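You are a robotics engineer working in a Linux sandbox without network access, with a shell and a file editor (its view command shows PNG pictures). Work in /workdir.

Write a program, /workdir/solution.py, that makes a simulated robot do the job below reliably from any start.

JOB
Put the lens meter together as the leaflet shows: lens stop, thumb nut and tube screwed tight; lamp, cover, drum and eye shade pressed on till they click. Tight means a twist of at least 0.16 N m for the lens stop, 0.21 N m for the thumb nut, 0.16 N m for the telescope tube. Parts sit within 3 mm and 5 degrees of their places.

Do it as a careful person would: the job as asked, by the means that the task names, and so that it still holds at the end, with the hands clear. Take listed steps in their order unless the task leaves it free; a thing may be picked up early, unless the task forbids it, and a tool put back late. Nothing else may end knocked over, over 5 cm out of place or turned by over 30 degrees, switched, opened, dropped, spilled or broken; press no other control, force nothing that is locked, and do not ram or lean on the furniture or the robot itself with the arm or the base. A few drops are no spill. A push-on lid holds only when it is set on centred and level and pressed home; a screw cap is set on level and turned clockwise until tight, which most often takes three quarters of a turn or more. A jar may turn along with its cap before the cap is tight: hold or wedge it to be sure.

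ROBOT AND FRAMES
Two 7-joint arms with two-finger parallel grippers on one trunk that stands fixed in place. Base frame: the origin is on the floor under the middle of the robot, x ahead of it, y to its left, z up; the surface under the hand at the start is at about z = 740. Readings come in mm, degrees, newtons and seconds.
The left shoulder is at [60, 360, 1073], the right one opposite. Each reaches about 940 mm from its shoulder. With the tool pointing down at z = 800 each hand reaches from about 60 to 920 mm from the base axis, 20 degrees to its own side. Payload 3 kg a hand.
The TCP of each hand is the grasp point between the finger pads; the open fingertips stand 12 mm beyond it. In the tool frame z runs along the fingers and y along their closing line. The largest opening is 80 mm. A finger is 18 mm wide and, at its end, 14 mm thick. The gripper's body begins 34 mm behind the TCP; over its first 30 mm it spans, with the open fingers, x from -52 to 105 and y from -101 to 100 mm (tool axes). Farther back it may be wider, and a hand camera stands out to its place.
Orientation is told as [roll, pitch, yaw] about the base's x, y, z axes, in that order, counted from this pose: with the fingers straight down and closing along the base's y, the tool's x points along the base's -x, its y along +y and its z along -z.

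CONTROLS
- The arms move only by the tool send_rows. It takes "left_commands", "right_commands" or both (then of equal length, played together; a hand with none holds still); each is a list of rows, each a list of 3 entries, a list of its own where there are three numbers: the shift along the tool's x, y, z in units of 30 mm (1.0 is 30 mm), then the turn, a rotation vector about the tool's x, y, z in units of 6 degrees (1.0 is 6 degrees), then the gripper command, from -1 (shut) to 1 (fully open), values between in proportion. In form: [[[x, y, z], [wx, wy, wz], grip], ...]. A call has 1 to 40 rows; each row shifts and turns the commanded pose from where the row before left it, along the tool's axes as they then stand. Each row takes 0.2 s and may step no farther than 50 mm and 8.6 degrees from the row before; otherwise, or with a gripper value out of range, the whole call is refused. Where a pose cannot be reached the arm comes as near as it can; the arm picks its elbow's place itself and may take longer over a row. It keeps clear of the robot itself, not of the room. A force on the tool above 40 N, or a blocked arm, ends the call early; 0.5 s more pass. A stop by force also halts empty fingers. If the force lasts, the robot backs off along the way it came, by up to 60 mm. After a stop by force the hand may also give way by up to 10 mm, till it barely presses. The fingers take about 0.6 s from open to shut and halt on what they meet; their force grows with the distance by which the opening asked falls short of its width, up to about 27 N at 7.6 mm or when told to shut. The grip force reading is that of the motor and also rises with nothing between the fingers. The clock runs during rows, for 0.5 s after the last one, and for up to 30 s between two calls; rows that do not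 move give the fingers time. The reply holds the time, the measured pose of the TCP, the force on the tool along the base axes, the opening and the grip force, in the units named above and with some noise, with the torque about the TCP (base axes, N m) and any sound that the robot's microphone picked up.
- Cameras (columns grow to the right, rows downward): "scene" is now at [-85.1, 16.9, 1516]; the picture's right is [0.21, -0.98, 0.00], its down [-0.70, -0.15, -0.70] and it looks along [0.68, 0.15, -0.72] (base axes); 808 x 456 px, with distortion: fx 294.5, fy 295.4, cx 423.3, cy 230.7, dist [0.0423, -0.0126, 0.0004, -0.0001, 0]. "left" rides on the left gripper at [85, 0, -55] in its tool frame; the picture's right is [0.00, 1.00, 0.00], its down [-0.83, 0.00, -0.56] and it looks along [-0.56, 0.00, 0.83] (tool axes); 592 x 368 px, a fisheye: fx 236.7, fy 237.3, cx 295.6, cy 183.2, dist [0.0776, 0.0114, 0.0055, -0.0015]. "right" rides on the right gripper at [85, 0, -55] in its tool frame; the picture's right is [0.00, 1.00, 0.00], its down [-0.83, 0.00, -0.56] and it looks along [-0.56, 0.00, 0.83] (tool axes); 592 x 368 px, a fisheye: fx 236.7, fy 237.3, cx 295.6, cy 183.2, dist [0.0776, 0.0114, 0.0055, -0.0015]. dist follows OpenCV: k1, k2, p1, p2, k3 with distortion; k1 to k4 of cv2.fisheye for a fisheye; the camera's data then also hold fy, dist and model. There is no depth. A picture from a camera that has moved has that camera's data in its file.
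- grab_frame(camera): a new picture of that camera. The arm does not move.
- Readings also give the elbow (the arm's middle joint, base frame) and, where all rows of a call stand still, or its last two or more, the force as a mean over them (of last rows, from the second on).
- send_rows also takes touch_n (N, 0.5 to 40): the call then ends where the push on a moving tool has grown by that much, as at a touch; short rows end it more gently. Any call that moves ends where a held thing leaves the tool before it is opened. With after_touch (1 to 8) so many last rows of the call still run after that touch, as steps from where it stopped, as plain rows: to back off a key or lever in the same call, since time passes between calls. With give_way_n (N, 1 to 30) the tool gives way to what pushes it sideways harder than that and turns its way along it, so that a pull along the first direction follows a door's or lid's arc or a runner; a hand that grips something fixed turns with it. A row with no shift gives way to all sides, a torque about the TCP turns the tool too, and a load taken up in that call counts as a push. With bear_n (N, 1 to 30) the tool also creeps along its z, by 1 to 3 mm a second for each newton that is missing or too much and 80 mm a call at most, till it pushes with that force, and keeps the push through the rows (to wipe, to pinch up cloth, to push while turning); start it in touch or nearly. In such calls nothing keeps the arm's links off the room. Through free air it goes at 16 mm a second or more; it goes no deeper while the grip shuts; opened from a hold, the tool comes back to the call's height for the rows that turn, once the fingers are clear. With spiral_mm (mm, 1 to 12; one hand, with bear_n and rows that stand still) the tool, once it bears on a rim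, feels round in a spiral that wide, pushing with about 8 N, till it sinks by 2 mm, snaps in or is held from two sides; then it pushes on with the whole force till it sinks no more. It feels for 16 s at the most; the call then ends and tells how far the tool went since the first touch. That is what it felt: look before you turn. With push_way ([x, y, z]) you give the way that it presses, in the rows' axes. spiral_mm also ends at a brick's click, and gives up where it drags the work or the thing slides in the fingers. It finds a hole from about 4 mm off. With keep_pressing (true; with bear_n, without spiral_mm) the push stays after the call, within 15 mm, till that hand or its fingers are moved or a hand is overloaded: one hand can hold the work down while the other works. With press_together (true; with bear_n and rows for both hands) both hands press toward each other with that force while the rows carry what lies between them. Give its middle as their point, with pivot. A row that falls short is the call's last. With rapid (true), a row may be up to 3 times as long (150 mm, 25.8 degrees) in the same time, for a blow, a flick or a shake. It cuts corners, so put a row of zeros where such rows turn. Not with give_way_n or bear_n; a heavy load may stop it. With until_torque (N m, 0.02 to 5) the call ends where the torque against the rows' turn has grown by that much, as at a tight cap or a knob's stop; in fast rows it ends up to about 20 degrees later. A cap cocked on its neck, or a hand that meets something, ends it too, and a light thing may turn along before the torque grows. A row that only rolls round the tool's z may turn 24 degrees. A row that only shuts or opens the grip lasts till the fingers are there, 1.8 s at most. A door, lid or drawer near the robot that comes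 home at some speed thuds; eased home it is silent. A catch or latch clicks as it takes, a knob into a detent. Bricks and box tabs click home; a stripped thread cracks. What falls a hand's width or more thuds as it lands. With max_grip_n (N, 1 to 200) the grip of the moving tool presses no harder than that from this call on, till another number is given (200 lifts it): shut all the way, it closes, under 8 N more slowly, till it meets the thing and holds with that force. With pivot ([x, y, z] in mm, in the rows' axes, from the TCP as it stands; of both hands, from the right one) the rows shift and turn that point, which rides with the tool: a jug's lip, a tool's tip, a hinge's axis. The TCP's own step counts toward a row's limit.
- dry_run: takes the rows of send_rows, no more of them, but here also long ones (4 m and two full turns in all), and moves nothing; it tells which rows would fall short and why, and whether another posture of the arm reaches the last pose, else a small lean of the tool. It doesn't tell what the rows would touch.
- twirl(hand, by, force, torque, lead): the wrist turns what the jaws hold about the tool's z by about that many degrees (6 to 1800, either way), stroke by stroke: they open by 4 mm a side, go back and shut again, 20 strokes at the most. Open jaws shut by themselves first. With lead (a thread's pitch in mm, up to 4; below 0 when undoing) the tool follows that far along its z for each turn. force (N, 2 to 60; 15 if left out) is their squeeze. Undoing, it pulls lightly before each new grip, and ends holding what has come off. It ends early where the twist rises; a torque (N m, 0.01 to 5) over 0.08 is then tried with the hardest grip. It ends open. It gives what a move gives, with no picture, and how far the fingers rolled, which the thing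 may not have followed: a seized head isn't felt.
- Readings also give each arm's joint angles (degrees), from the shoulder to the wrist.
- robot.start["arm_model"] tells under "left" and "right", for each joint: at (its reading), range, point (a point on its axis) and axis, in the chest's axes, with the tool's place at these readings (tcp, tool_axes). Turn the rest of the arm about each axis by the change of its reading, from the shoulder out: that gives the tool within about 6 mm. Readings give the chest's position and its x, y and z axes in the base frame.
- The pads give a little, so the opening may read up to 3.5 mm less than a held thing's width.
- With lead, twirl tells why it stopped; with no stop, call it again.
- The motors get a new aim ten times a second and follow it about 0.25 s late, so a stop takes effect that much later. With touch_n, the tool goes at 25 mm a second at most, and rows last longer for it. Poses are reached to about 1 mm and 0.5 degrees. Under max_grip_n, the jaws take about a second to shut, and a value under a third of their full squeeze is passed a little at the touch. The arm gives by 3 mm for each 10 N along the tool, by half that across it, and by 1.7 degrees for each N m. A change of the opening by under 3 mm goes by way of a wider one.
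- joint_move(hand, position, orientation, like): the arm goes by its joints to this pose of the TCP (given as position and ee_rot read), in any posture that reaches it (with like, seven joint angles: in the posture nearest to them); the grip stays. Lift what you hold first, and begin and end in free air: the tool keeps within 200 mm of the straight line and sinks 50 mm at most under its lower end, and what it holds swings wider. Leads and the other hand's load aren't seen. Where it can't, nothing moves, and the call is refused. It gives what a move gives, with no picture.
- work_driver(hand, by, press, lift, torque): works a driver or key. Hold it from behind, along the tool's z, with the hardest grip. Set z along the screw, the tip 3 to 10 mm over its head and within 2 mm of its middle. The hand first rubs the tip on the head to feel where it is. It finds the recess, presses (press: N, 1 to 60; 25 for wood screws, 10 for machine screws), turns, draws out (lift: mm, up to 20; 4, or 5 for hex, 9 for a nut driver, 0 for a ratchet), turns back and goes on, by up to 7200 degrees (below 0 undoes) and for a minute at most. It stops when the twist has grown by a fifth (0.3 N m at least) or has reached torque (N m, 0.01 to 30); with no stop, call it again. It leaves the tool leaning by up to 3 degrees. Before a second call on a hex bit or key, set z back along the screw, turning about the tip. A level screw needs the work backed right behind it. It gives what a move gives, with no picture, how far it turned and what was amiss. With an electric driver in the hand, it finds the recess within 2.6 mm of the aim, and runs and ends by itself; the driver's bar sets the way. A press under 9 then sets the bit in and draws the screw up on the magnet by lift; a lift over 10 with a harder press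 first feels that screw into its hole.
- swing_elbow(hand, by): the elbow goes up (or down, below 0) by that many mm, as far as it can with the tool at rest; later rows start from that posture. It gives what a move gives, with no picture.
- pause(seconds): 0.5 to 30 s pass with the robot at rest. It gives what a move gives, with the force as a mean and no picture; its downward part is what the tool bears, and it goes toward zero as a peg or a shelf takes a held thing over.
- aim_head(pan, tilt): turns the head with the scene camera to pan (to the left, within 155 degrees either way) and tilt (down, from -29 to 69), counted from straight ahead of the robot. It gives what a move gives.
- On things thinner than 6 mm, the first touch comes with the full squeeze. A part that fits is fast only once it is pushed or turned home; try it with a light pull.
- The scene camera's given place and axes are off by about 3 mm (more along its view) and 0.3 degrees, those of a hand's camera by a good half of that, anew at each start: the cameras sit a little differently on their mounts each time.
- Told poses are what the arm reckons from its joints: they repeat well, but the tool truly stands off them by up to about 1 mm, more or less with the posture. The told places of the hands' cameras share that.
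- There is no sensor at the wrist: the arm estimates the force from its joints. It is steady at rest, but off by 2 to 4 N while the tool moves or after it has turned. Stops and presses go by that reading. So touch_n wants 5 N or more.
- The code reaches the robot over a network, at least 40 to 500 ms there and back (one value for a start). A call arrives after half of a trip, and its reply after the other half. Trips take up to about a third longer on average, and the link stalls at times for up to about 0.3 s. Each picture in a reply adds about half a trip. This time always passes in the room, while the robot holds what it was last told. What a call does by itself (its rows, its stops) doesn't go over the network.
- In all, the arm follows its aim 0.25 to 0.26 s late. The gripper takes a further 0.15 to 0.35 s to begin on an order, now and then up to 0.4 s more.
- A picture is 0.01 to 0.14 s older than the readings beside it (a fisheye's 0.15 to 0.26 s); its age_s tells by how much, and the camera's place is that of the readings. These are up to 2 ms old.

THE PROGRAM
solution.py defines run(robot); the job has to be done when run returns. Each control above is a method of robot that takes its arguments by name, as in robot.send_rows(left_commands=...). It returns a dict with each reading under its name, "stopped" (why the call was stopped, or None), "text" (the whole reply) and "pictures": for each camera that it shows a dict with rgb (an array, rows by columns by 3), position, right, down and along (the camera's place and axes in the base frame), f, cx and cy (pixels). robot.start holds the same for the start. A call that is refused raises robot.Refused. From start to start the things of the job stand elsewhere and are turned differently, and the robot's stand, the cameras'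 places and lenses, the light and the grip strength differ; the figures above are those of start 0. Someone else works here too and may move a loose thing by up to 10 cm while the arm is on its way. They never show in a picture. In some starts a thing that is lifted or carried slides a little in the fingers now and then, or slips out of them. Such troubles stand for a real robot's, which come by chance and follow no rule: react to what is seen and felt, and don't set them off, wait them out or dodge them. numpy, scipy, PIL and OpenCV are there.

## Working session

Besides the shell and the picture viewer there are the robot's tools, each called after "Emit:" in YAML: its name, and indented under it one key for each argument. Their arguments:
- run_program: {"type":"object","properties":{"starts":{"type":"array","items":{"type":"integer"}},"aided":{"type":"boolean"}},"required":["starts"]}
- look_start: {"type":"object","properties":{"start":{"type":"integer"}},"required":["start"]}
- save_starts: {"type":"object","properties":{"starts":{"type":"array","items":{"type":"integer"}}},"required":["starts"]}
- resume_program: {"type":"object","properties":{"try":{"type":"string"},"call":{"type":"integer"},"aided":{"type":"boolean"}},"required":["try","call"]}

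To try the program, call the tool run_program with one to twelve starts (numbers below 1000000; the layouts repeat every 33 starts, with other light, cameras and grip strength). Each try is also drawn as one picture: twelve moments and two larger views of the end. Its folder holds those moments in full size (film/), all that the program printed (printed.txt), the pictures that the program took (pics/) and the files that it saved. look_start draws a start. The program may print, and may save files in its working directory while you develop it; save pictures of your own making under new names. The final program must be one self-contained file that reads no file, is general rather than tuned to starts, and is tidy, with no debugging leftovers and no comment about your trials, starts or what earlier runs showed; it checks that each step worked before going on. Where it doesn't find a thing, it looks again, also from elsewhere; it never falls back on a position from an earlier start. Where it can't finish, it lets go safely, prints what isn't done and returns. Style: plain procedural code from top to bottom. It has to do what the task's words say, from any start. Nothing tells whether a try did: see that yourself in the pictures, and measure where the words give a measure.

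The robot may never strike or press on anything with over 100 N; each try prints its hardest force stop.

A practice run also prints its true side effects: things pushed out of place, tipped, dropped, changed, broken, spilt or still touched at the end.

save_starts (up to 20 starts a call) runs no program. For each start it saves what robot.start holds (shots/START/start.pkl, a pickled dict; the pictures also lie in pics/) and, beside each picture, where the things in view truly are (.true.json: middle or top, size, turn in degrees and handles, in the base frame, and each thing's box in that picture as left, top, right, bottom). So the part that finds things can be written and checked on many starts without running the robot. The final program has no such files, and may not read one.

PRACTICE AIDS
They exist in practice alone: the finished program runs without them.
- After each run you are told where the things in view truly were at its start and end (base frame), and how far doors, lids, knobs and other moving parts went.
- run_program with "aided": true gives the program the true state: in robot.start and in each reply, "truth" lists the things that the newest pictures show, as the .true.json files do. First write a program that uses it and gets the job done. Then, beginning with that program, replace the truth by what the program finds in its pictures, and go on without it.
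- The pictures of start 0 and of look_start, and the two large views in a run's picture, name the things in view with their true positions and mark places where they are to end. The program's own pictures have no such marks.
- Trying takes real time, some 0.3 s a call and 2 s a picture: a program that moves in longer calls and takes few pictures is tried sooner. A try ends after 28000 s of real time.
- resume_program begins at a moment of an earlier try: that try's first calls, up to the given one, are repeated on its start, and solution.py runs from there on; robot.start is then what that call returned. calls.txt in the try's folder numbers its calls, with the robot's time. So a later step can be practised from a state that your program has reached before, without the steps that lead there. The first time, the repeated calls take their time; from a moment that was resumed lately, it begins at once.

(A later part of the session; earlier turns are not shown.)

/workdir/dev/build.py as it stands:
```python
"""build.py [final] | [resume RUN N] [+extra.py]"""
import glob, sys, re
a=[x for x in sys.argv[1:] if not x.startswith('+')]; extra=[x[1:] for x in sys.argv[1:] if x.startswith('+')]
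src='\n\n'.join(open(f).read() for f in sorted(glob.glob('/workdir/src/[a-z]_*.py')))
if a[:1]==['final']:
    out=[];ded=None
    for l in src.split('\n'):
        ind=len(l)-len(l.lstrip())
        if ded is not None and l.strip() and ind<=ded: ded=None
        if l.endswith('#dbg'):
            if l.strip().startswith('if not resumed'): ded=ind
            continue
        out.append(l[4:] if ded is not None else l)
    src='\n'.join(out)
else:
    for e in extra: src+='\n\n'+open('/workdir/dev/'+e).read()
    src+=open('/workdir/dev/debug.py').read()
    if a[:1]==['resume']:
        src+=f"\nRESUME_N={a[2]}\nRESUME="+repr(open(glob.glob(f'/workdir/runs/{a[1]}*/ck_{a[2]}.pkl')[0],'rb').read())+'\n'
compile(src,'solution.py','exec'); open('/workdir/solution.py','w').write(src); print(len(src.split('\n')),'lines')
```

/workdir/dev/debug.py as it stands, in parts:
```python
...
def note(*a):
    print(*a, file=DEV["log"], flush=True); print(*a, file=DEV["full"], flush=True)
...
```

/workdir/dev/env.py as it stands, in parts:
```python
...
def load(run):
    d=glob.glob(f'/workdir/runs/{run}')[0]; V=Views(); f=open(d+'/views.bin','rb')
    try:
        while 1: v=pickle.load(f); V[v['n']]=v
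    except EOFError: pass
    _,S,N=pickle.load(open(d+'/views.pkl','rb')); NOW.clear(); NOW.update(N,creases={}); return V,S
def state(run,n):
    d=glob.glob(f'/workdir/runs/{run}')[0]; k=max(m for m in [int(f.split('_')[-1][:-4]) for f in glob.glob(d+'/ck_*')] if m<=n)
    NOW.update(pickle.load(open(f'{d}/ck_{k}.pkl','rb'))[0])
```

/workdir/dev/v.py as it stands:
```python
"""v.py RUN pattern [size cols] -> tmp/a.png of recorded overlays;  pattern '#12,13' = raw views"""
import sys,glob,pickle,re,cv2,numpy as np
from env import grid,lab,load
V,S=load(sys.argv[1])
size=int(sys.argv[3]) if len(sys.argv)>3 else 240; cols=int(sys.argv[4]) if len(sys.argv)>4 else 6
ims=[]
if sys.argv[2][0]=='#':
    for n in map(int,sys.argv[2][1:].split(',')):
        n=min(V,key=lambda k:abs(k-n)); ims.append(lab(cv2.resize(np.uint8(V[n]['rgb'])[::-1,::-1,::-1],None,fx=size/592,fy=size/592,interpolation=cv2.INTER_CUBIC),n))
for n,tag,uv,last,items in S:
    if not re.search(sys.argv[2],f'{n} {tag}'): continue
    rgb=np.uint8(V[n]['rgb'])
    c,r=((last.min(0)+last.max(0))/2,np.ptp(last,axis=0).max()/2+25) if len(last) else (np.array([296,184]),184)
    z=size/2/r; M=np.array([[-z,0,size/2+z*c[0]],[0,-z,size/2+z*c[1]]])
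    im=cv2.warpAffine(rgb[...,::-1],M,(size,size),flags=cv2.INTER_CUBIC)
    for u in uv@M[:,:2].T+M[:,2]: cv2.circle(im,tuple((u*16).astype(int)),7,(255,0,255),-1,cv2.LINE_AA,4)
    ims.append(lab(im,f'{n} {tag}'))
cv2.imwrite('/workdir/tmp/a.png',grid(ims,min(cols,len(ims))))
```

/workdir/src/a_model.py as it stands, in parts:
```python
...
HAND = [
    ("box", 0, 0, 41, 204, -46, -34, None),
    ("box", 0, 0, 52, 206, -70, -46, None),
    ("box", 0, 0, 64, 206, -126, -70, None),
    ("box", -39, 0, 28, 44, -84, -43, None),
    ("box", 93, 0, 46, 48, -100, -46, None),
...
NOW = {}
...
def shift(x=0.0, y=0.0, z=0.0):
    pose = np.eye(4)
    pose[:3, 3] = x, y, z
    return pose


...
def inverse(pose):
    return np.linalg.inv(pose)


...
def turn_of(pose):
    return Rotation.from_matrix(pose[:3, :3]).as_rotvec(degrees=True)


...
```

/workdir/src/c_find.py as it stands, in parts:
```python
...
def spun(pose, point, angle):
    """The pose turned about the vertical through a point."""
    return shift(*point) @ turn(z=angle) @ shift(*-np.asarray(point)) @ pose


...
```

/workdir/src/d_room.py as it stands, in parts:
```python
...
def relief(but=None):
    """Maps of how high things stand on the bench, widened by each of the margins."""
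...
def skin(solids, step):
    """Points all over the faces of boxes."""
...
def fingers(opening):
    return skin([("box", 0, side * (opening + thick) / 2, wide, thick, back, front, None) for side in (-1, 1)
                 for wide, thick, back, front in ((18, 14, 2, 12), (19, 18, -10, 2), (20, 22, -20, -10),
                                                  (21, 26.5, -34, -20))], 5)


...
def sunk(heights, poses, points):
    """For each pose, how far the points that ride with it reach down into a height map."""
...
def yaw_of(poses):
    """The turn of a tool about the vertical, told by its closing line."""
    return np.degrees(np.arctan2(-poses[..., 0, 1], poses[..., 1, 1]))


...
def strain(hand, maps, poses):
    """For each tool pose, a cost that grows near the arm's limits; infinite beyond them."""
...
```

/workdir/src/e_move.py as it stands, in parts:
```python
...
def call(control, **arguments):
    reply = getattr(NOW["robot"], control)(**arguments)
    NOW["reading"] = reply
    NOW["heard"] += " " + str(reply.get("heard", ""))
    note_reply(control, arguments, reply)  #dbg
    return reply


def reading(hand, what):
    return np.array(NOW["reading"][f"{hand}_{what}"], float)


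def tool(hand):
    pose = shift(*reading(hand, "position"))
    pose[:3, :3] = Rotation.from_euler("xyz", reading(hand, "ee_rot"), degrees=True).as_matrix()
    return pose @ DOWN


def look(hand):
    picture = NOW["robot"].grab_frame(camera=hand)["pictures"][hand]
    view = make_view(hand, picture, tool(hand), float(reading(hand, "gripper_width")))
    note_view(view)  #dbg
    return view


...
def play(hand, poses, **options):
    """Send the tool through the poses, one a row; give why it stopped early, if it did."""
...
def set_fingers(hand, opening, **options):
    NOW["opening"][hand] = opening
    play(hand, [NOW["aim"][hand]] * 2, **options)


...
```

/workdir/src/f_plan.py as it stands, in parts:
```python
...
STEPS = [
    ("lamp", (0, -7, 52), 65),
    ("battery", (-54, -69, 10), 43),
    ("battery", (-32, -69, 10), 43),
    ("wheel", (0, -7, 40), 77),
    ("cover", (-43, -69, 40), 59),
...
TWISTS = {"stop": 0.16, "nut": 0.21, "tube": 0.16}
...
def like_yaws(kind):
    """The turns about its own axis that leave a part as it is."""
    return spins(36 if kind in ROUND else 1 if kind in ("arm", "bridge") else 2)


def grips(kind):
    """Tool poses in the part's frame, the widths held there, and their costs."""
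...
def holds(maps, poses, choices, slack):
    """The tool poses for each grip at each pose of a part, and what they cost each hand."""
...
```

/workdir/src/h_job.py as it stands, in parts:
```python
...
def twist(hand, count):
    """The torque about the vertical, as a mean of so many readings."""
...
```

```bash
cd /workdir && grep -E "#(10[6-9]|11[0-4]) " runs/013_start28/full.txt | cut -c1-260; grep -E "#(37[6-9]|38[0-9]) " -A1 runs/013_start28/full.txt | sed "s/{'stops so far[^}]*}//" | cut -c1-240; cd dev; cat > /tmp/q.py <<'E'
import sys; sys.path.insert(0,'/workdir/dev')
from env import *
for r in ('013_start15','013_start25'):
    V,S=load(r)
    part=[p for p in NOW['loose'] if p['kind']=='battery'][0]; kind='battery'; seat=STEPS[2][1]
    maps=relief(but=part); choices, alike = grips(kind), like_yaws(kind)
    picks = holds(maps, part["pose"] @ alike, choices, 10)
    puts = holds(maps, NOW["base"] @ shift(*seat) @ alike, choices, 7)
    print(part['pose'][:3,3], NOW['base'][:3,3], yaw_of(NOW['base']), picks[1].min((0,2)), puts[1].min((0,2)), NOW['fitted'])
E
python /tmp/q.py
```

```text
      #106 196.4 send_r {'left_commands': 7} p[797.2, 261.5, 778.5] r[-0.2, -16.1, -70.1] F[-1.3, -1.5, 0.0] T[-0.22, -0.01, 0.09] w42.5 g0.0 q[16, 56, -13, 79, 38, 44, -88]  
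      #108 198.5 send_r {'left_commands': 4} p[797.6, 260.7, 761.0] r[-0.2, -16.1, -70.1] F[-1.3, -1.1, -0.8] T[-0.25, 0.03, 0.16] w42.5 g0.0 q[15, 58, -13, 78, 38, 43, -89]  
      #109 200.2 send_r {'left_commands': 2} p[797.6, 260.7, 761.1] r[0.2, -16.2, -70.2] F[-1.1, -2.0, -1.6] T[-0.13, -0.08, 0.08] w32.7 g26.2 q[15, 58, -12, 78, 38, 42, -89]  
      #111 203.1 send_r {'left_commands': 21} p[785.5, 245.5, 855.9] r[0.2, -16.3, -70.3] F[-1.3, -3.6, 0.6] T[0.0, 0.14, 0.11] w0.0 g19.6 q[19, 46, -16, 86, 36, 47, -86] stopped in row 9 (left hand): the held thing left the tool; the commanded pose is now the
      #113 205.3 send_r {'left_commands': 2} p[786.4, 247.9, 854.4] r[0.2, -16.2, -70.2] F[-1.0, -1.1, -1.6] T[-0.17, 0.1, 0.03] w79.9 g0.0 q[19, 46, -16, 86, 36, 47, -86]  
      #114 207.3 send_r {'left_commands': 6} p[786.6, 248.3, 914.9] r[0.2, -16.2, -70.2] F[-1.3, -1.1, -1.3] T[-0.19, 0.0, 0.01] w79.9 g0.0 q[19, 41, -17, 86, 33, 52, -83]  
      #376 843.3 send_r {'right_commands': 2, 'max_grip_n': 200} p[703.2, -25.3, 903.2] r[0.0, -0.2, -53.8] F[-4.8, -2.4, 0.1] T[0.43, -1.03, 0.13] w38.1 g0.0 q[64, 56, -53, 80, 46, 67, 59]  
   stroke 13 0.25 163.0 29.1 [ 1.7 -2.6 16.4] []
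      #377 845.0 send_r {'right_commands': 5} p[701.4, -24.5, 932.8] r[0.0, -0.2, -54.2] F[-4.5, -1.4, 0.2] T[0.27, -0.95, -0.08] w38.1 g0.0 q[64, 54, -54, 79, 44, 69, 61]  
        miss [ 0.92 -2.76 -7.58] [-0.2  -0.07 -0.32]
--
      #379 847.1 send_r {'right_commands': 2} p[701.5, -24.5, 933.3] r[0.0, -0.2, -54.2] F[-6.0, -1.4, 0.5] T[0.19, -1.14, -0.09] w79.6 g0.1 q[64, 54, -54, 79, 44, 69, 61]  
      #380 849.1 send_r {'right_commands': 6} p[701.0, -24.4, 993.0] r[0.0, -0.2, -54.2] F[-4.5, -2.0, -0.5] T[0.38, -0.95, -0.06] w79.6 g0.1 q[64, 50, -55, 76, 40, 74, 62]  
        miss [-0.4  0.1  0.2] [0. 0. 0.]
--
tube #381 t=849.1 right pitch -0 yaw 70->71 costs [0. 0. 0.] 
      #383 857.4 send_r {'right_commands': 32} p[561.2, 139.9, 877.3] r[0.0, 0.0, 69.9] F[1.6, -0.2, -0.7] T[-0.06, 0.15, -0.08] w79.6 g0.0 q[70, 46, -32, 87, 28, 55, -40]  
        miss [-1.04 -0.14  1.3 ] [ 0.   0.  -0.1]
--
      #385 860.0 send_r {'right_commands': 6} p[563.1, 141.9, 803.8] r[0.0, 0.0, 70.4] F[2.0, -0.1, 0.4] T[-0.08, 0.18, -0.07] w41.6 g0.1 q[68, 53, -29, 85, 31, 50, -42]  
        miss [-1.08 -0.08  0.8 ] [0.  0.  0.4]
--
      #387 862.2 send_r {'right_commands': 4} p[564.0, 146.3, 796.1] r[-2.1, -1.1, 69.9] F[-12.6, -5.2, 34.8] T[-0.32, -0.97, -0.31] w39.7 g0.1 q[69, 55, -30, 85, 32, 47, -41]  
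        miss [-0.27  4.26 20.1 ] [ 0.31 -2.35 -0.12]
--
tube #387 t=862.2 right pitch -0 yaw 70->71 costs [0. 0. 0.] 
      #389 865.8 send_r {'right_commands': 10} p[565.7, 136.0, 856.2] r[2.2, 0.9, 70.0] F[1.5, 0.3, -1.0] T[0.04, 0.12, -0.01] w79.8 g0.1 q[69, 49, -32, 85, 30, 57, -42]  
        miss [  3.46  -4.04 -19.8 ] [-0.09  2.38 -0.02]
--
tube #389 t=865.8 right pitch -0 yaw 70->71 costs [0. 0. 0.] 
      #391 868.5 send_r {'right_commands': 6} p[561.5, 140.0, 876.0] r[0.3, 0.0, 70.4] F[2.3, 0.3, -1.0] T[0.05, 0.12, 0.01] w79.8 g0.0 q[70, 46, -33, 87, 29, 56, -41]  
[542.96 215.89 740.  ] [ 639.7  -113.08  739.36] -91.15916351595172 [0.   0.   0.   0.   0.   0.   0.   0.   0.   0.02] [inf inf inf inf inf inf inf inf inf inf] [('lamp', (0, -7, 52)), ('battery', (-54, -69, 10))]
[763.29 110.33 740.  ] [713.12 -10.56 739.63] -90.08726491033669 [0.   0.01 0.21 0.02 0.25 0.08 0.11 0.27 0.22 0.33] [inf inf inf inf inf inf inf inf inf inf] [('lamp', (0, -7, 52)), ('battery', (-54, -69, 10))]
```

```bash
cd /workdir/dev; cat > /tmp/q.py <<'E'
import sys; sys.path.insert(0,'/workdir/dev')
from env import *
for r in ('013_start15','013_start2'):
    V,S=load(r); state(r,54)
    kind='battery'; seat=STEPS[2][1]
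    maps=relief(); choices, alike = grips(kind), like_yaws(kind)
    tools=NOW["base"] @ shift(*seat) @ alike @ choices[0][0]
    print(NOW['fitted'],(inverse(NOW['mat'])@NOW['leaflet'])[:3,3], turn_of(inverse(NOW['mat'])@NOW['leaflet']))
    print(yaw_of(tools).round())
    print(sunk(maps[0],tools,fingers(21)).round()); print(sunk(maps[0],tools,skin(HAND,7)).round()); print(strain('left',maps,tools)); print(strain('right',maps,tools))
E
python /tmp/q.py; python v.py 013_start28 '#384,386,390,396' 592 2
```

```text
[('lamp', (0, -7, 52)), ('battery', (-54, -69, 10))] [ 153.36 -138.35    0.  ] [ -0.   -60.37  -0.01]
[ -91.  -81.  -71.  -61.  -51.  -41.  -31.  -21.  -11.   -1.    9.   19.   29.   39.   49.   59.   69.   79.   89.   99.  109.  119.  129.  139.  149.  159.  169.  179.
 -171. -161. -151. -141. -131. -121. -111. -101.]
[-0. -0. -0. -0. 12. 12. 12. 12. 12. 12. 12. 12. 12. 12. 12. -0. -0. -0. -0. -0. -0. -0. 12. 12. 12. 12. 12. 12. 12. 12. 12. 12. 12. -0. -0. -0.]
[ 10.  10.  -2. -34. -34. -34. -34. -34. -34. -34. -34. -34. -34. -16. -16. -16. -16.  -2.  10.  10.  -2.  -8.  -8.  -8. -16. -28.  -2.  -2. -16.  -2. -34. -16. -16.
 -16. -16.  -2.]
[0.   0.   0.   0.   0.   0.   0.   0.   0.   0.   0.   0.   0.   0.   0.   0.14 1.15  inf  inf  inf  inf 1.31 0.2  0.   0.   0.   0.   0.   0.   0.   0.   0.   0.
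 0.   0.   0.  ]
[ inf 1.21 0.17 0.   0.   0.   0.   0.   0.   0.   0.   0.   0.   0.   0.   0.   0.   0.   0.   0.   0.   0.   0.   0.   0.   0.   0.   0.   0.   0.   0.   0.18 1.24
  inf  inf  inf]
[('lamp', (0, -7, 52)), ('battery', (-54, -69, 10))] [ 180.83 -171.04   -0.  ] [  0.04 -63.73   0.08]
[ -84.  -74.  -64.  -54.  -44.  -34.  -24.  -14.   -4.    6.   16.   26.   36.   46.   56.   66.   76.   86.   96.  106.  116.  126.  136.  146.  156.  166.  176. -174.
 -164. -154. -144. -134. -124. -114. -104.  -94.]
[-3. -3. -3. -3. 12. 12. 12. 12. 12. 12. 12. 12. 12. 12. 12. -3. -3. -3. -3. -3. -3. -3. 12. 12. 12. 12. 12. 12. 12. 12. 12. 12. 12. -3. -3. -3.]
[ 10.  10.  -2. -34. -34. -34. -34. -34. -34. -34. -34. -34. -34. -16. -16. -16. -16.  -2.  10.  10.  -2.  -8.  -8.  -8. -16. -28.  -2.  -2.  -2.  -2. -34. -16. -16.
 -16. -16.  -2.]
[0.   0.   0.   0.   0.   0.   0.   0.   0.   0.   0.   0.   0.   0.   0.   0.   0.42 1.79  inf  inf  inf  inf 0.77 0.04 0.   0.   0.   0.   0.   0.   0.   0.   0.
 0.   0.   0.  ]
[ inf 1.59 0.32 0.   0.   0.   0.   0.   0.   0.   0.   0.   0.   0.   0.   0.   0.   0.   0.   0.   0.   0.   0.   0.   0.   0.   0.   0.   0.   0.   0.   0.07 0.91
  inf  inf  inf]
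```

View /workdir/tmp/a.png

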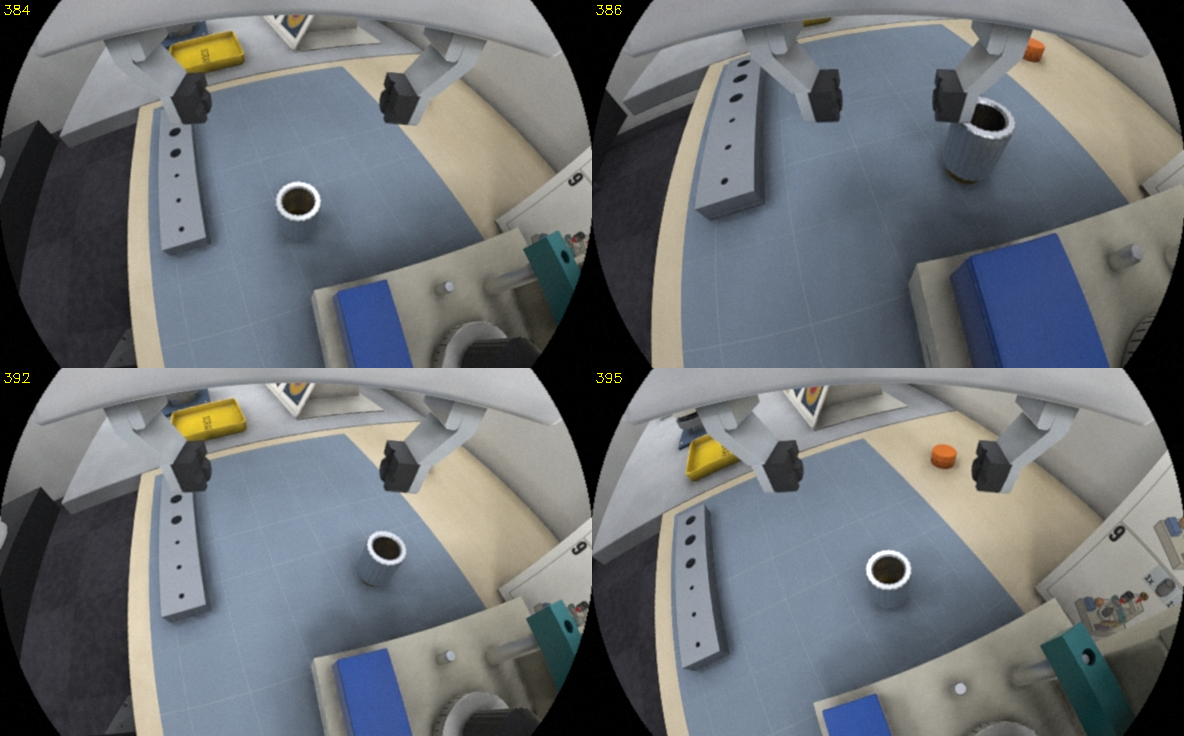

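```bash
cd /workdir
cat > dev/x3.py <<'E'
STEPS[:] = [s for s in STEPS if s[0] in ("stop", "bridge", "nut", "tube")]
def tr(kind): return [(t["yaw"], t["foot_top_z"][0]) for t in NOW["reading"].get("truth", []) if kind in t["name"] or "base" in t["name"]]
def screw(hand, kind, width, axis):
    mid = shift(z=tool(hand)[2, 3] - NOW["aim"][hand][2, 3]) @ NOW["aim"][hand]
    def at(yaw, dz): return shift(z=dz) @ spun(mid, axis, yaw)
    def arc(a, b, za, zb, step=8): 
        n = int(abs(a - b) / step) + 2
        return [at(y, z) for y, z in zip(np.linspace(a, b, n)[1:], np.linspace(za, zb, n)[1:])]
    pitch0 = abs(mid[2, 0]) < 0.03
    if kind == "stop" or not pitch0:
        half = 45 if kind == "stop" else 80
        total, first = 0, 0
        while total < 1150:
            if total: play(hand, arc(-half, half, -3, -2, 20) + [at(half, -2)], rapid=True); first = half
            set_fingers(hand, 0, max_grip_n=10)
            play(hand, arc(first, -half, -2, -3, 15) + [at(-half, -3)], rapid=True)
            t = twist(hand, 1); w = reading(hand, "gripper_width")
            set_fingers(hand, width + 8, max_grip_n=200)
            total += first + half
            note("   stroke", total, round(t - twist(hand, 1), 2), w, tr(kind), NOW["reading"]["clock"])
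        play(hand, arc(-half, half, -3, -3, 20) + [at(half, -3)], rapid=True)
    else:
        for by in (80, 720, 720, 720):
            r = call("twirl", hand=hand, by=by, force=15, torque=TWISTS[kind] + 0.05, lead=2)
            note("   twirl", by, r["clock"], tool(hand)[:3, 3], yaw_of(tool(hand)), tr(kind), [l for l in r["text"].split("\n") if not l.startswith(("left_", "right_", "chest", "head", "clock", "truth"))][:4])
            if r["stopped"]: break
        NOW["aim"][hand] = tool(hand)
    look(hand)
    t0 = twist(hand, 4)
    set_fingers(hand, 0, max_grip_n=200)
    note("   grip", reading(hand, "grip_force"), round(twist(hand, 3) - t0, 2))
    start = NOW["aim"][hand]; out = []
    for yaw in (2, 4, 6, 9, 12, 16, 20, 25, 30, 36, 42, 48, 54, 60):
        play(hand, [spun(start, axis, -yaw)] * 2)
        out.append((yaw, round(twist(hand, 3) - t0, 2), float(reading(hand, "gripper_width")), [t[0] for t in tr(kind)]))
    set_fingers(hand, width + 8)
    note("   ramp", " ".join(f"{a}:{b}/{c}/{d}" for a, b, c, d in out), "open", round(twist(hand, 4) - t0, 2))
    call("joint_move", hand=hand, position=reading(hand, "position").tolist(), orientation=reading(hand, "ee_rot").tolist(), like=reading(hand, "joint angles").tolist())
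    NOW["aim"][hand] = tool(hand)
E
python dev/build.py +x3.py
```

```text
1458 lines
```

Emit:
run_program:
  starts: [2,28,15,7,3,4]
  aided: true

```text
start 2: the program ran to its end; ended at 67 s after 36 calls; force stops 0; side effects: lm stop is still touched; picture: runs/014_start2/film.png
truly, at the start (base frame, mm): meter base middle [684.0, 52.0, 823.0], turned -84.0 degrees; battery middle [499.0, 422.0, 764.0], turned 35.0 degrees; battery middle [511.0, 55.0, 764.0], turned -148.0 degrees; axis wheel middle [788.0, 217.0, 746.0], turned 126.0 degrees; marker pad middle [836.0, 331.0, 747.0], turned -120.0 degrees; lens table middle [625.0, 202.0, 749.0], turned 26.0 degrees; marker arm middle [502.0, -311.0, 750.0], turned 89.0 degrees; marker pin middle [686.0, 262.0, 753.0], turned 175.0 degrees; marker pin middle [478.0, 124.0, 753.0], turned -109.0 degrees; marker pin middle [482.0, -80.0, 753.0], turned -152.0 degrees; telescope bridge middle [685.0, -141.0, 753.0], turned -80.0 degrees; eyepiece middle [545.0, -54.0, 756.0], turned 79.0 degrees; battery cover middle [761.0, 305.0, 751.0], turned 41.0 degrees; target lamp middle [651.0, 330.0, 752.0], turned 6.0 degrees; lens stop middle [602.0, 342.0, 762.0], turned -152.0 degrees; power drum middle [538.0, 120.0, 750.0], turned 110.0 degrees
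truly, at the end (base frame, mm): meter base middle [684.0, 52.0, 823.0], turned -84.0 degrees; battery middle [499.0, 422.0, 764.0], turned 35.0 degrees; battery middle [511.0, 55.0, 764.0], turned -148.0 degrees; axis wheel middle [788.0, 217.0, 746.0], turned 126.0 degrees; marker pad middle [836.0, 331.0, 747.0], turned -120.0 degrees; lens table middle [625.0, 202.0, 749.0], turned 26.0 degrees; marker arm middle [502.0, -311.0, 750.0], turned 89.0 degrees; marker pin middle [686.0, 262.0, 753.0], turned 175.0 degrees; marker pin middle [478.0, 124.0, 753.0], turned -109.0 degrees; marker pin middle [482.0, -80.0, 753.0], turned -152.0 degrees; telescope bridge middle [685.0, -141.0, 753.0], turned -80.0 degrees; eyepiece middle [545.0, -54.0, 756.0], turned 79.0 degrees; battery cover middle [761.0, 305.0, 751.0], turned 41.0 degrees; target lamp middle [651.0, 330.0, 752.0], turned 6.0 degrees; lens stop middle [677.0, 51.0, 821.0], turned 170.0 degrees; power drum middle [538.0, 120.0, 750.0], turned 110.0 degrees
CRASH

start 28: the program ran to its end; ended at 73 s after 36 calls; force stops 0; side effects: lm stop is still touched; picture: runs/014_start28/film.png
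truly, at the start (base frame, mm): meter base middle [628.0, -11.0, 823.0], turned -98.0 degrees; battery middle [505.0, 370.0, 764.0], turned 159.0 degrees; battery middle [469.0, 15.0, 764.0], turned -86.0 degrees; axis wheel middle [655.0, 166.0, 746.0], turned 149.0 degrees; marker pad middle [717.0, 284.0, 747.0], turned -104.0 degrees; lens table middle [714.0, 346.0, 749.0], turned 167.0 degrees; marker arm middle [489.0, -335.0, 750.0], turned 62.0 degrees; marker pin middle [609.0, 248.0, 753.0], turned -95.0 degrees; marker pin middle [651.0, 229.0, 753.0], turned 21.0 degrees; marker pin middle [540.0, 197.0, 753.0], turned 111.0 degrees; telescope bridge middle [625.0, -162.0, 753.0], turned -87.0 degrees; eyepiece middle [449.0, -177.0, 756.0], turned -11.0 degrees; battery cover middle [439.0, 64.0, 751.0], turned 11.0 degrees; target lamp middle [465.0, 374.0, 752.0], turned -18.0 degrees; lens stop middle [597.0, 352.0, 762.0], turned 176.0 degrees; power drum middle [799.0, 262.0, 750.0], turned 72.0 degrees
truly, at the end (base frame, mm): meter base middle [628.0, -11.0, 823.0], turned -98.0 degrees; battery middle [505.0, 370.0, 764.0], turned 159.0 degrees; battery middle [469.0, 15.0, 764.0], turned -86.0 degrees; axis wheel middle [655.0, 166.0, 746.0], turned 149.0 degrees; marker pad middle [717.0, 284.0, 747.0], turned -104.0 degrees; lens table middle [714.0, 346.0, 749.0], turned 167.0 degrees; marker arm middle [489.0, -335.0, 750.0], turned 62.0 degrees; marker pin middle [609.0, 248.0, 753.0], turned -95.0 degrees; marker pin middle [651.0, 229.0, 753.0], turned 21.0 degrees; marker pin middle [540.0, 197.0, 753.0], turned 111.0 degrees; telescope bridge middle [625.0, -162.0, 753.0], turned -87.0 degrees; eyepiece middle [449.0, -177.0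, 756.0], turned -11.0 degrees; battery cover middle [439.0, 64.0, 751.0], turned 11.0 degrees; target lamp middle [465.0, 374.0, 752.0], turned -18.0 degrees; lens stop middle [621.0, -10.0, 821.0], turned 129.0 degrees; power drum middle [799.0, 262.0, 750.0], turned 72.0 degrees
CRASH

start 15: the program ran to its end; ended at 67 s after 34 calls; force stops 0; side effects: lm stop is still touched; picture: runs/014_start15/film.png
truly, at the start (base frame, mm): meter base middle [640.0, -113.0, 823.0], turned -91.0 degrees; battery middle [701.0, 123.0, 764.0], turned 50.0 degrees; battery middle [544.0, 216.0, 764.0], turned 127.0 degrees; axis wheel middle [764.0, 38.0, 746.0], turned -8.0 degrees; marker pad middle [499.0, -53.0, 747.0], turned 59.0 degrees; lens table middle [811.0, 152.0, 749.0], turned -159.0 degrees; marker arm middle [704.0, -378.0, 750.0], turned -95.0 degrees; marker pin middle [632.0, 5.0, 753.0], turned 126.0 degrees; marker pin middle [586.0, 236.0, 753.0], turned -154.0 degrees; marker pin middle [689.0, 186.0, 753.0], turned -91.0 degrees; telescope bridge middle [616.0, -474.0, 753.0], turned 11.0 degrees; eyepiece middle [492.0, -428.0, 756.0], turned -94.0 degrees; battery cover middle [622.0, 50.0, 751.0], turned -171.0 degrees; target lamp middle [650.0, 171.0, 752.0], turned -177.0 degrees; lens stop middle [578.0, 166.0, 762.0], turned -18.0 degrees; power drum middle [695.0, -282.0, 750.0], turned 134.0 degrees
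truly, at the end (base frame, mm): meter base middle [640.0, -113.0, 823.0], turned -91.0 degrees; battery middle [701.0, 123.0, 764.0], turned 50.0 degrees; battery middle [544.0, 216.0, 764.0], turned 127.0 degrees; axis wheel middle [764.0, 38.0, 746.0], turned -8.0 degrees; marker pad middle [499.0, -53.0, 747.0], turned 59.0 degrees; lens table middle [811.0, 152.0, 749.0], turned -159.0 degrees; marker arm middle [704.0, -378.0, 750.0], turned -95.0 degrees; marker pin middle [632.0, 5.0, 753.0], turned 126.0 degrees; marker pin middle [586.0, 236.0, 753.0], turned -154.0 degrees; marker pin middle [689.0, 186.0, 753.0], turned -91.0 degrees; telescope bridge middle [616.0, -474.0, 753.0], turned 11.0 degrees; eyepiece middle [492.0, -428.0, 756.0], turned -94.0 degrees; battery cover middle [622.0, 50.0, 751.0], turned -171.0 degrees; target lamp middle [650.0, 171.0, 752.0], turned -177.0 degrees; lens stop middle [633.0, -113.0, 821.0], turned -63.0 degrees; power drum middle [695.0, -282.0, 750.0], turned 134.0 degrees
CRASH

start 7: the program ran to its end; ended at 72 s after 36 calls; force stops 0; side effects: lm stop is still touched; picture: runs/014_start7/film.png
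truly, at the start (base frame, mm): meter base middle [603.0, 62.0, 823.0], turned -91.0 degrees; battery middle [759.0, 166.0, 764.0], turned -75.0 degrees; battery middle [612.0, 212.0, 764.0], turned -171.0 degrees; axis wheel middle [563.0, 328.0, 746.0], turned -103.0 degrees; marker pad middle [655.0, -66.0, 747.0], turned -64.0 degrees; lens table middle [759.0, 292.0, 749.0], turned 6.0 degrees; marker arm middle [476.0, -298.0, 750.0], turned 76.0 degrees; marker pin middle [681.0, 241.0, 753.0], turned 13.0 degrees; marker pin middle [589.0, 253.0, 753.0], turned 47.0 degrees; marker pin middle [653.0, 346.0, 753.0], turned -140.0 degrees; telescope bridge middle [536.0, -159.0, 753.0], turned -70.0 degrees; eyepiece middle [431.0, -177.0, 756.0], turned -91.0 degrees; battery cover middle [763.0, 349.0, 751.0], turned 24.0 degrees; target lamp middle [456.0, 54.0, 752.0], turned 149.0 degrees; lens stop middle [700.0, 200.0, 762.0], turned 18.0 degrees; power drum middle [533.0, 181.0, 750.0], turned -119.0 degrees
truly, at the end (base frame, mm): meter base middle [603.0, 62.0, 823.0], turned -91.0 degrees; battery middle [759.0, 166.0, 764.0], turned -75.0 degrees; battery middle [612.0, 212.0, 764.0], turned -171.0 degrees; axis wheel middle [563.0, 328.0, 746.0], turned -103.0 degrees; marker pad middle [655.0, -66.0, 747.0], turned -64.0 degrees; lens table middle [759.0, 292.0, 749.0], turned 6.0 degrees; marker arm middle [476.0, -298.0, 750.0], turned 76.0 degrees; marker pin middle [681.0, 241.0, 753.0], turned 13.0 degrees; marker pin middle [589.0, 253.0, 753.0], turned 47.0 degrees; marker pin middle [653.0, 346.0, 753.0], turned -140.0 degrees; telescope bridge middle [536.0, -159.0, 753.0], turned -70.0 degrees; eyepiece middle [431.0, -177.0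, 756.0], turned -91.0 degrees; battery cover middle [763.0, 349.0, 751.0], turned 24.0 degrees; target lamp middle [456.0, 54.0, 752.0], turned 149.0 degrees; lens stop middle [596.0, 63.0, 821.0], turned 29.0 degrees; power drum middle [533.0, 181.0, 750.0], turned -119.0 degrees
CRASH

start 3: the program ran to its end; ended at 73 s after 36 calls; force stops 0; side effects: lm stop is still touched; picture: runs/014_start3/film.png
truly, at the start (base frame, mm): meter base middle [689.0, -16.0, 823.0], turned -94.0 degrees; battery middle [486.0, 46.0, 764.0], turned 105.0 degrees; battery middle [533.0, 65.0, 764.0], turned 179.0 degrees; axis wheel middle [649.0, 139.0, 746.0], turned -107.0 degrees; marker pad middle [831.0, 300.0, 747.0], turned -113.0 degrees; lens table middle [695.0, 243.0, 749.0], turned -53.0 degrees; marker arm middle [539.0, -155.0, 750.0], turned -48.0 degrees; marker pin middle [599.0, -180.0, 753.0], turned 83.0 degrees; marker pin middle [714.0, 165.0, 753.0], turned 116.0 degrees; marker pin middle [565.0, -93.0, 753.0], turned -102.0 degrees; telescope bridge middle [557.0, -277.0, 753.0], turned 163.0 degrees; eyepiece middle [710.0, -178.0, 756.0], turned -58.0 degrees; battery cover middle [584.0, 153.0, 751.0], turned -86.0 degrees; target lamp middle [798.0, 104.0, 752.0], turned 85.0 degrees; lens stop middle [611.0, 276.0, 762.0], turned 20.0 degrees; power drum middle [743.0, 114.0, 750.0], turned 9.0 degrees
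truly, at the end (base frame, mm): meter base middle [689.0, -16.0, 823.0], turned -94.0 degrees; battery middle [486.0, 46.0, 764.0], turned 105.0 degrees; battery middle [533.0, 65.0, 764.0], turned 179.0 degrees; axis wheel middle [649.0, 139.0, 746.0], turned -107.0 degrees; marker pad middle [831.0, 300.0, 747.0], turned -113.0 degrees; lens table middle [695.0, 243.0, 749.0], turned -53.0 degrees; marker arm middle [539.0, -155.0, 750.0], turned -48.0 degrees; marker pin middle [599.0, -180.0, 753.0], turned 83.0 degrees; marker pin middle [714.0, 165.0, 753.0], turned 116.0 degrees; marker pin middle [565.0, -93.0, 753.0], turned -102.0 degrees; telescope bridge middle [557.0, -277.0, 753.0], turned 163.0 degrees; eyepiece middle [710.0, -178.0, 756.0], turned -58.0 degrees; battery cover middle [584.0, 153.0, 751.0], turned -86.0 degrees; target lamp middle [798.0, 104.0, 752.0], turned 85.0 degrees; lens stop middle [682.0, -15.0, 821.0], turned -29.0 degrees; power drum middle [743.0, 114.0, 750.0], turned 9.0 degrees
CRASH

start 4: the program ran to its end; ended at 73 s after 34 calls; force stops 0; side effects: lm stop is still touched; picture: runs/014_start4/film.png
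truly, at the start (base frame, mm): meter base middle [664.0, -110.0, 823.0], turned -90.0 degrees; battery middle [739.0, -2.0, 764.0], turned -101.0 degrees; battery middle [566.0, 196.0, 764.0], turned 73.0 degrees; axis wheel middle [520.0, -68.0, 746.0], turned -39.0 degrees; marker pad middle [765.0, 100.0, 747.0], turned 111.0 degrees; lens table middle [674.0, 50.0, 749.0], turned 58.0 degrees; marker arm middle [628.0, -442.0, 750.0], turned -10.0 degrees; marker pin middle [746.0, 159.0, 753.0], turned -54.0 degrees; marker pin middle [690.0, 140.0, 753.0], turned -71.0 degrees; marker pin middle [761.0, 54.0, 753.0], turned 176.0 degrees; telescope bridge middle [622.0, -277.0, 753.0], turned -28.0 degrees; eyepiece middle [502.0, -439.0, 756.0], turned 9.0 degrees; battery cover middle [582.0, 48.0, 751.0], turned 75.0 degrees; target lamp middle [573.0, 137.0, 752.0], turned -94.0 degrees; lens stop middle [645.0, 151.0, 762.0], turned 160.0 degrees; power drum middle [841.0, 168.0, 750.0], turned 154.0 degrees
truly, at the end (base frame, mm): meter base middle [664.0, -110.0, 823.0], turned -90.0 degrees; battery middle [739.0, -2.0, 764.0], turned -101.0 degrees; battery middle [566.0, 196.0, 764.0], turned 73.0 degrees; axis wheel middle [520.0, -68.0, 746.0], turned -39.0 degrees; marker pad middle [765.0, 100.0, 747.0], turned 111.0 degrees; lens table middle [674.0, 50.0, 749.0], turned 58.0 degrees; marker arm middle [628.0, -442.0, 750.0], turned -10.0 degrees; marker pin middle [746.0, 159.0, 753.0], turned -54.0 degrees; marker pin middle [690.0, 140.0, 753.0], turned -71.0 degrees; marker pin middle [761.0, 54.0, 753.0], turned 176.0 degrees; telescope bridge middle [622.0, -277.0, 753.0], turned -28.0 degrees; eyepiece middle [502.0, -439.0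, 756.0], turned 9.0 degrees; battery cover middle [582.0, 48.0, 751.0], turned 75.0 degrees; target lamp middle [573.0, 137.0, 752.0], turned -94.0 degrees; lens stop middle [657.0, -110.0, 821.0], turned 115.0 degrees; power drum middle [841.0, 168.0, 750.0], turned 154.0 degrees
CRASH
```

```bash
cd /workdir && tail -22 runs/014_start2/log.txt | grep -v -E "\^|~~" | cut -c1-200; grep -E "#3[0-6] " runs/014_start2/full.txt | cut -c1-200
```

```text
  File "solution.py", line 1380, in screw
    play(hand, arc(first, -half, -2, -3, 15) + [at(-half, -3)], rapid=True)
  File "solution.py", line 900, in play
    stopped = call("send_rows", **{f"{hand}_commands": rows_through(hand, some)}, **options)["stopped"]
  File "solution.py", line 853, in call
    note_reply(control, arguments, reply)  #dbg
  File "solution.py", line 1415, in note_reply
    a = {k: (len(v) if k.endswith("commands") else np.round(v, 2).tolist() if not isinstance(v, str) else v) for k, v in arguments.items()}
    return _wrapfunc(a, 'round', decimals=decimals, out=out)
    return _wrapit(obj, method, *args, **kwds)
    result = getattr(arr, method)(*args, **kwds)
numpy._core._exceptions._UFuncOutputCastingError: Cannot cast ufunc 'multiply' output from dtype('float64') to dtype('bool') with casting rule 'same_kind'

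END real 92 cpu 16 clock 67.2 calls 36 pics 9
      #30 59.5 send_r {'left_commands': 20} p[675.9, 51.6, 857.8] r[0.0, -8.1, 5.6] F[0.8, -2.8, 1.7] T[0.3, 0.17, 0.14] w31.7 g30.7 q[34, 37, -7, 100, 0, 36, 34]  
      #32 61.0 send_r {'left_commands': 3} p[676.8, 51.3, 847.3] r[0.1, -8.1, 6.1] F[1.7, -1.2, 0.6] T[0.24, 0.2, 0.06] w31.7 g30.2 q[34, 38, -7, 100, 0, 36, 35]  
      #33 64.3 send_r {'left_commands': 16, 'touch_n': 7} p[676.8, 51.4, 827.3] r[0.1, -8.1, 6.1] F[-0.2, -0.8, 0.3] T[0.04, -0.02, -0.05] w31.7 g30.6 q[34, 40, -7, 100, 0, 34, 35] stopped in row 14 (
      #35 65.6 send_r {'left_commands': 2, 'max_grip_n': 10} p[676.8, 51.4, 827.3] r[0.1, -8.1, 6.0] F[-0.5, -0.7, 0.6] T[0.02, -0.02, -0.03] w32.2 g10.0 q[34, 40, -7, 100, 0, 34, 35]  
```

```bash
cd /workdir && sed -i 's/if not isinstance(v, str) else v) for k, v in arguments/if not isinstance(v, (str, bool)) else v) for k, v in arguments/' dev/debug.py && python dev/build.py +x3.py
```

```text
1458 lines
```

Emit:
run_program:
  starts: [28,7,3,4]
  aided: true

```text
start 28: the program ran to its end; ended at 570 s after 252 calls; force stops 0; side effects: none; picture: runs/015_start28/film.png
truly, at the start (base frame, mm): meter base middle [628.0, -11.0, 823.0], turned -98.0 degrees; battery middle [505.0, 370.0, 764.0], turned 159.0 degrees; battery middle [469.0, 15.0, 764.0], turned -86.0 degrees; axis wheel middle [655.0, 166.0, 746.0], turned 149.0 degrees; marker pad middle [717.0, 284.0, 747.0], turned -104.0 degrees; lens table middle [714.0, 346.0, 749.0], turned 167.0 degrees; marker arm middle [489.0, -335.0, 750.0], turned 62.0 degrees; marker pin middle [609.0, 248.0, 753.0], turned -95.0 degrees; marker pin middle [651.0, 229.0, 753.0], turned 21.0 degrees; marker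 pin middle [540.0, 197.0, 753.0], turned 111.0 degrees; telescope bridge middle [625.0, -162.0, 753.0], turned -87.0 degrees; eyepiece middle [449.0, -177.0, 756.0], turned -11.0 degrees; battery cover middle [439.0, 64.0, 751.0], turned 11.0 degrees; target lamp middle [465.0, 374.0, 752.0], turned -18.0 degrees; lens stop middle [597.0, 352.0, 762.0], turned 176.0 degrees; power drum middle [799.0, 262.0, 750.0], turned 72.0 degrees
truly, at the end (base frame, mm): meter base middle [627.0, -10.0, 823.0], turned -98.0 degrees; battery middle [505.0, 370.0, 764.0], turned 159.0 degrees; battery middle [469.0, 15.0, 764.0], turned -86.0 degrees; axis wheel middle [655.0, 166.0, 746.0], turned 149.0 degrees; marker pad middle [717.0, 284.0, 747.0], turned -104.0 degrees; lens table middle [714.0, 346.0, 749.0], turned 167.0 degrees; marker arm middle [489.0, -335.0, 750.0], turned 62.0 degrees; marker pin middle [656.0, 243.0, 745.0], turned -49.0 degrees; marker pin middle [651.0, 229.0, 753.0], turned 21.0 degrees; marker pin middle [637.0, 251.0, 745.0], turned -169.0 degrees; telescope bridge middle [661.0, -15.0, 878.0], turned -98.0 degrees; eyepiece middle [449.0, -177.0, 756.0], turned -11.0 degrees; battery cover middle [439.0, 64.0, 751.0], turned 11.0 degrees; target lamp middle [465.0, 374.0, 752.0], turned -18.0 degrees; lens stop middle [621.0, -9.0, 815.0], turned 177.0 degrees; power drum middle [799.0, 262.0, 750.0], turned 72.0 degrees

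start 7: the program ran to its end; ended at 697 s after 313 calls; force stops 0; side effects: none; picture: runs/015_start7/film.png
truly, at the start (base frame, mm): meter base middle [603.0, 62.0, 823.0], turned -91.0 degrees; battery middle [759.0, 166.0, 764.0], turned -75.0 degrees; battery middle [612.0, 212.0, 764.0], turned -171.0 degrees; axis wheel middle [563.0, 328.0, 746.0], turned -103.0 degrees; marker pad middle [655.0, -66.0, 747.0], turned -64.0 degrees; lens table middle [759.0, 292.0, 749.0], turned 6.0 degrees; marker arm middle [476.0, -298.0, 750.0], turned 76.0 degrees; marker pin middle [681.0, 241.0, 753.0], turned 13.0 degrees; marker pin middle [589.0, 253.0, 753.0], turned 47.0 degrees; marker pin middle [653.0, 346.0, 753.0], turned -140.0 degrees; telescope bridge middle [536.0, -159.0, 753.0], turned -70.0 degrees; eyepiece middle [431.0, -177.0, 756.0], turned -91.0 degrees; battery cover middle [763.0, 349.0, 751.0], turned 24.0 degrees; target lamp middle [456.0, 54.0, 752.0], turned 149.0 degrees; lens stop middle [700.0, 200.0, 762.0], turned 18.0 degrees; power drum middle [533.0, 181.0, 750.0], turned -119.0 degrees
truly, at the end (base frame, mm): meter base middle [598.0, 66.0, 823.0], turned -89.0 degrees; battery middle [759.0, 166.0, 764.0], turned -75.0 degrees; battery middle [612.0, 212.0, 764.0], turned -171.0 degrees; axis wheel middle [563.0, 328.0, 746.0], turned -103.0 degrees; marker pad middle [640.0, -43.0, 747.0], turned -52.0 degrees; lens table middle [759.0, 292.0, 749.0], turned 6.0 degrees; marker arm middle [476.0, -298.0, 750.0], turned 76.0 degrees; marker pin middle [681.0, 241.0, 753.0], turned 13.0 degrees; marker pin middle [589.0, 253.0, 753.0], turned 47.0 degrees; marker pin middle [653.0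, 346.0, 753.0], turned -140.0 degrees; telescope bridge middle [670.0, -52.0, 769.0], turned -57.0 degrees; eyepiece middle [431.0, -177.0, 756.0], turned -91.0 degrees; battery cover middle [763.0, 349.0, 751.0], turned 24.0 degrees; target lamp middle [456.0, 54.0, 752.0], turned 149.0 degrees; lens stop middle [591.0, 66.0, 815.0], turned 82.0 degrees; power drum middle [533.0, 181.0, 750.0], turned -119.0 degrees

start 3: the program ran to its end; ended at 507 s after 249 calls; force stops 0; side effects: none; picture: runs/015_start3/film.png
truly, at the start (base frame, mm): meter base middle [689.0, -16.0, 823.0], turned -94.0 degrees; battery middle [486.0, 46.0, 764.0], turned 105.0 degrees; battery middle [533.0, 65.0, 764.0], turned 179.0 degrees; axis wheel middle [649.0, 139.0, 746.0], turned -107.0 degrees; marker pad middle [831.0, 300.0, 747.0], turned -113.0 degrees; lens table middle [695.0, 243.0, 749.0], turned -53.0 degrees; marker arm middle [539.0, -155.0, 750.0], turned -48.0 degrees; marker pin middle [599.0, -180.0, 753.0], turned 83.0 degrees; marker pin middle [714.0, 165.0, 753.0], turned 116.0 degrees; marker pin middle [565.0, -93.0, 753.0], turned -102.0 degrees; telescope bridge middle [557.0, -277.0, 753.0], turned 163.0 degrees; eyepiece middle [710.0, -178.0, 756.0], turned -58.0 degrees; battery cover middle [584.0, 153.0, 751.0], turned -86.0 degrees; target lamp middle [798.0, 104.0, 752.0], turned 85.0 degrees; lens stop middle [611.0, 276.0, 762.0], turned 20.0 degrees; power drum middle [743.0, 114.0, 750.0], turned 9.0 degrees
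truly, at the end (base frame, mm): meter base middle [688.0, -15.0, 823.0], turned -94.0 degrees; battery middle [486.0, 46.0, 764.0], turned 105.0 degrees; battery middle [533.0, 65.0, 764.0], turned 179.0 degrees; axis wheel middle [649.0, 139.0, 746.0], turned -107.0 degrees; marker pad middle [831.0, 300.0, 747.0], turned -113.0 degrees; lens table middle [695.0, 243.0, 749.0], turned -53.0 degrees; marker arm middle [539.0, -155.0, 750.0], turned -48.0 degrees; marker pin middle [599.0, -180.0, 753.0], turned 83.0 degrees; marker pin middle [714.0, 165.0, 753.0], turned 116.0 degrees; marker pin middle [565.0, -93.0, 753.0], turned -102.0 degrees; telescope bridge middle [722.0, -18.0, 877.0], turned -95.0 degrees; eyepiece middle [710.0, -178.0, 756.0], turned -58.0 degrees; battery cover middle [584.0, 153.0, 751.0], turned -86.0 degrees; target lamp middle [798.0, 104.0, 752.0], turned 85.0 degrees; lens stop middle [681.0, -15.0, 815.0], turned 16.0 degrees; power drum middle [743.0, 114.0, 750.0], turned 9.0 degrees

start 4: the program ran to its end; ended at 773 s after 308 calls; force stops 0; side effects: none; picture: runs/015_start4/film.png
truly, at the start (base frame, mm): meter base middle [664.0, -110.0, 823.0], turned -90.0 degrees; battery middle [739.0, -2.0, 764.0], turned -101.0 degrees; battery middle [566.0, 196.0, 764.0], turned 73.0 degrees; axis wheel middle [520.0, -68.0, 746.0], turned -39.0 degrees; marker pad middle [765.0, 100.0, 747.0], turned 111.0 degrees; lens table middle [674.0, 50.0, 749.0], turned 58.0 degrees; marker arm middle [628.0, -442.0, 750.0], turned -10.0 degrees; marker pin middle [746.0, 159.0, 753.0], turned -54.0 degrees; marker pin middle [690.0, 140.0, 753.0], turned -71.0 degrees; marker pin middle [761.0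, 54.0, 753.0], turned 176.0 degrees; telescope bridge middle [622.0, -277.0, 753.0], turned -28.0 degrees; eyepiece middle [502.0, -439.0, 756.0], turned 9.0 degrees; battery cover middle [582.0, 48.0, 751.0], turned 75.0 degrees; target lamp middle [573.0, 137.0, 752.0], turned -94.0 degrees; lens stop middle [645.0, 151.0, 762.0], turned 160.0 degrees; power drum middle [841.0, 168.0, 750.0], turned 154.0 degrees
truly, at the end (base frame, mm): meter base middle [664.0, -110.0, 823.0], turned -90.0 degrees; battery middle [739.0, -2.0, 764.0], turned -101.0 degrees; battery middle [566.0, 196.0, 764.0], turned 73.0 degrees; axis wheel middle [520.0, -68.0, 746.0], turned -39.0 degrees; marker pad middle [765.0, 100.0, 747.0], turned 111.0 degrees; lens table middle [674.0, 50.0, 749.0], turned 58.0 degrees; marker arm middle [628.0, -442.0, 750.0], turned -10.0 degrees; marker pin middle [746.0, 159.0, 753.0], turned -54.0 degrees; marker pin middle [690.0, 140.0, 753.0], turned -71.0 degrees; marker pin middle [761.0, 54.0, 753.0], turned 176.0 degrees; telescope bridge middle [697.0, -110.0, 878.0], turned -90.0 degrees; eyepiece middle [502.0, -439.0, 756.0], turned 9.0 degrees; battery cover middle [582.0, 48.0, 751.0], turned 75.0 degrees; target lamp middle [573.0, 137.0, 752.0], turned -94.0 degrees; lens stop middle [657.0, -110.0, 815.0], turned 160.0 degrees; power drum middle [841.0, 168.0, 750.0], turned 154.0 degrees
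```

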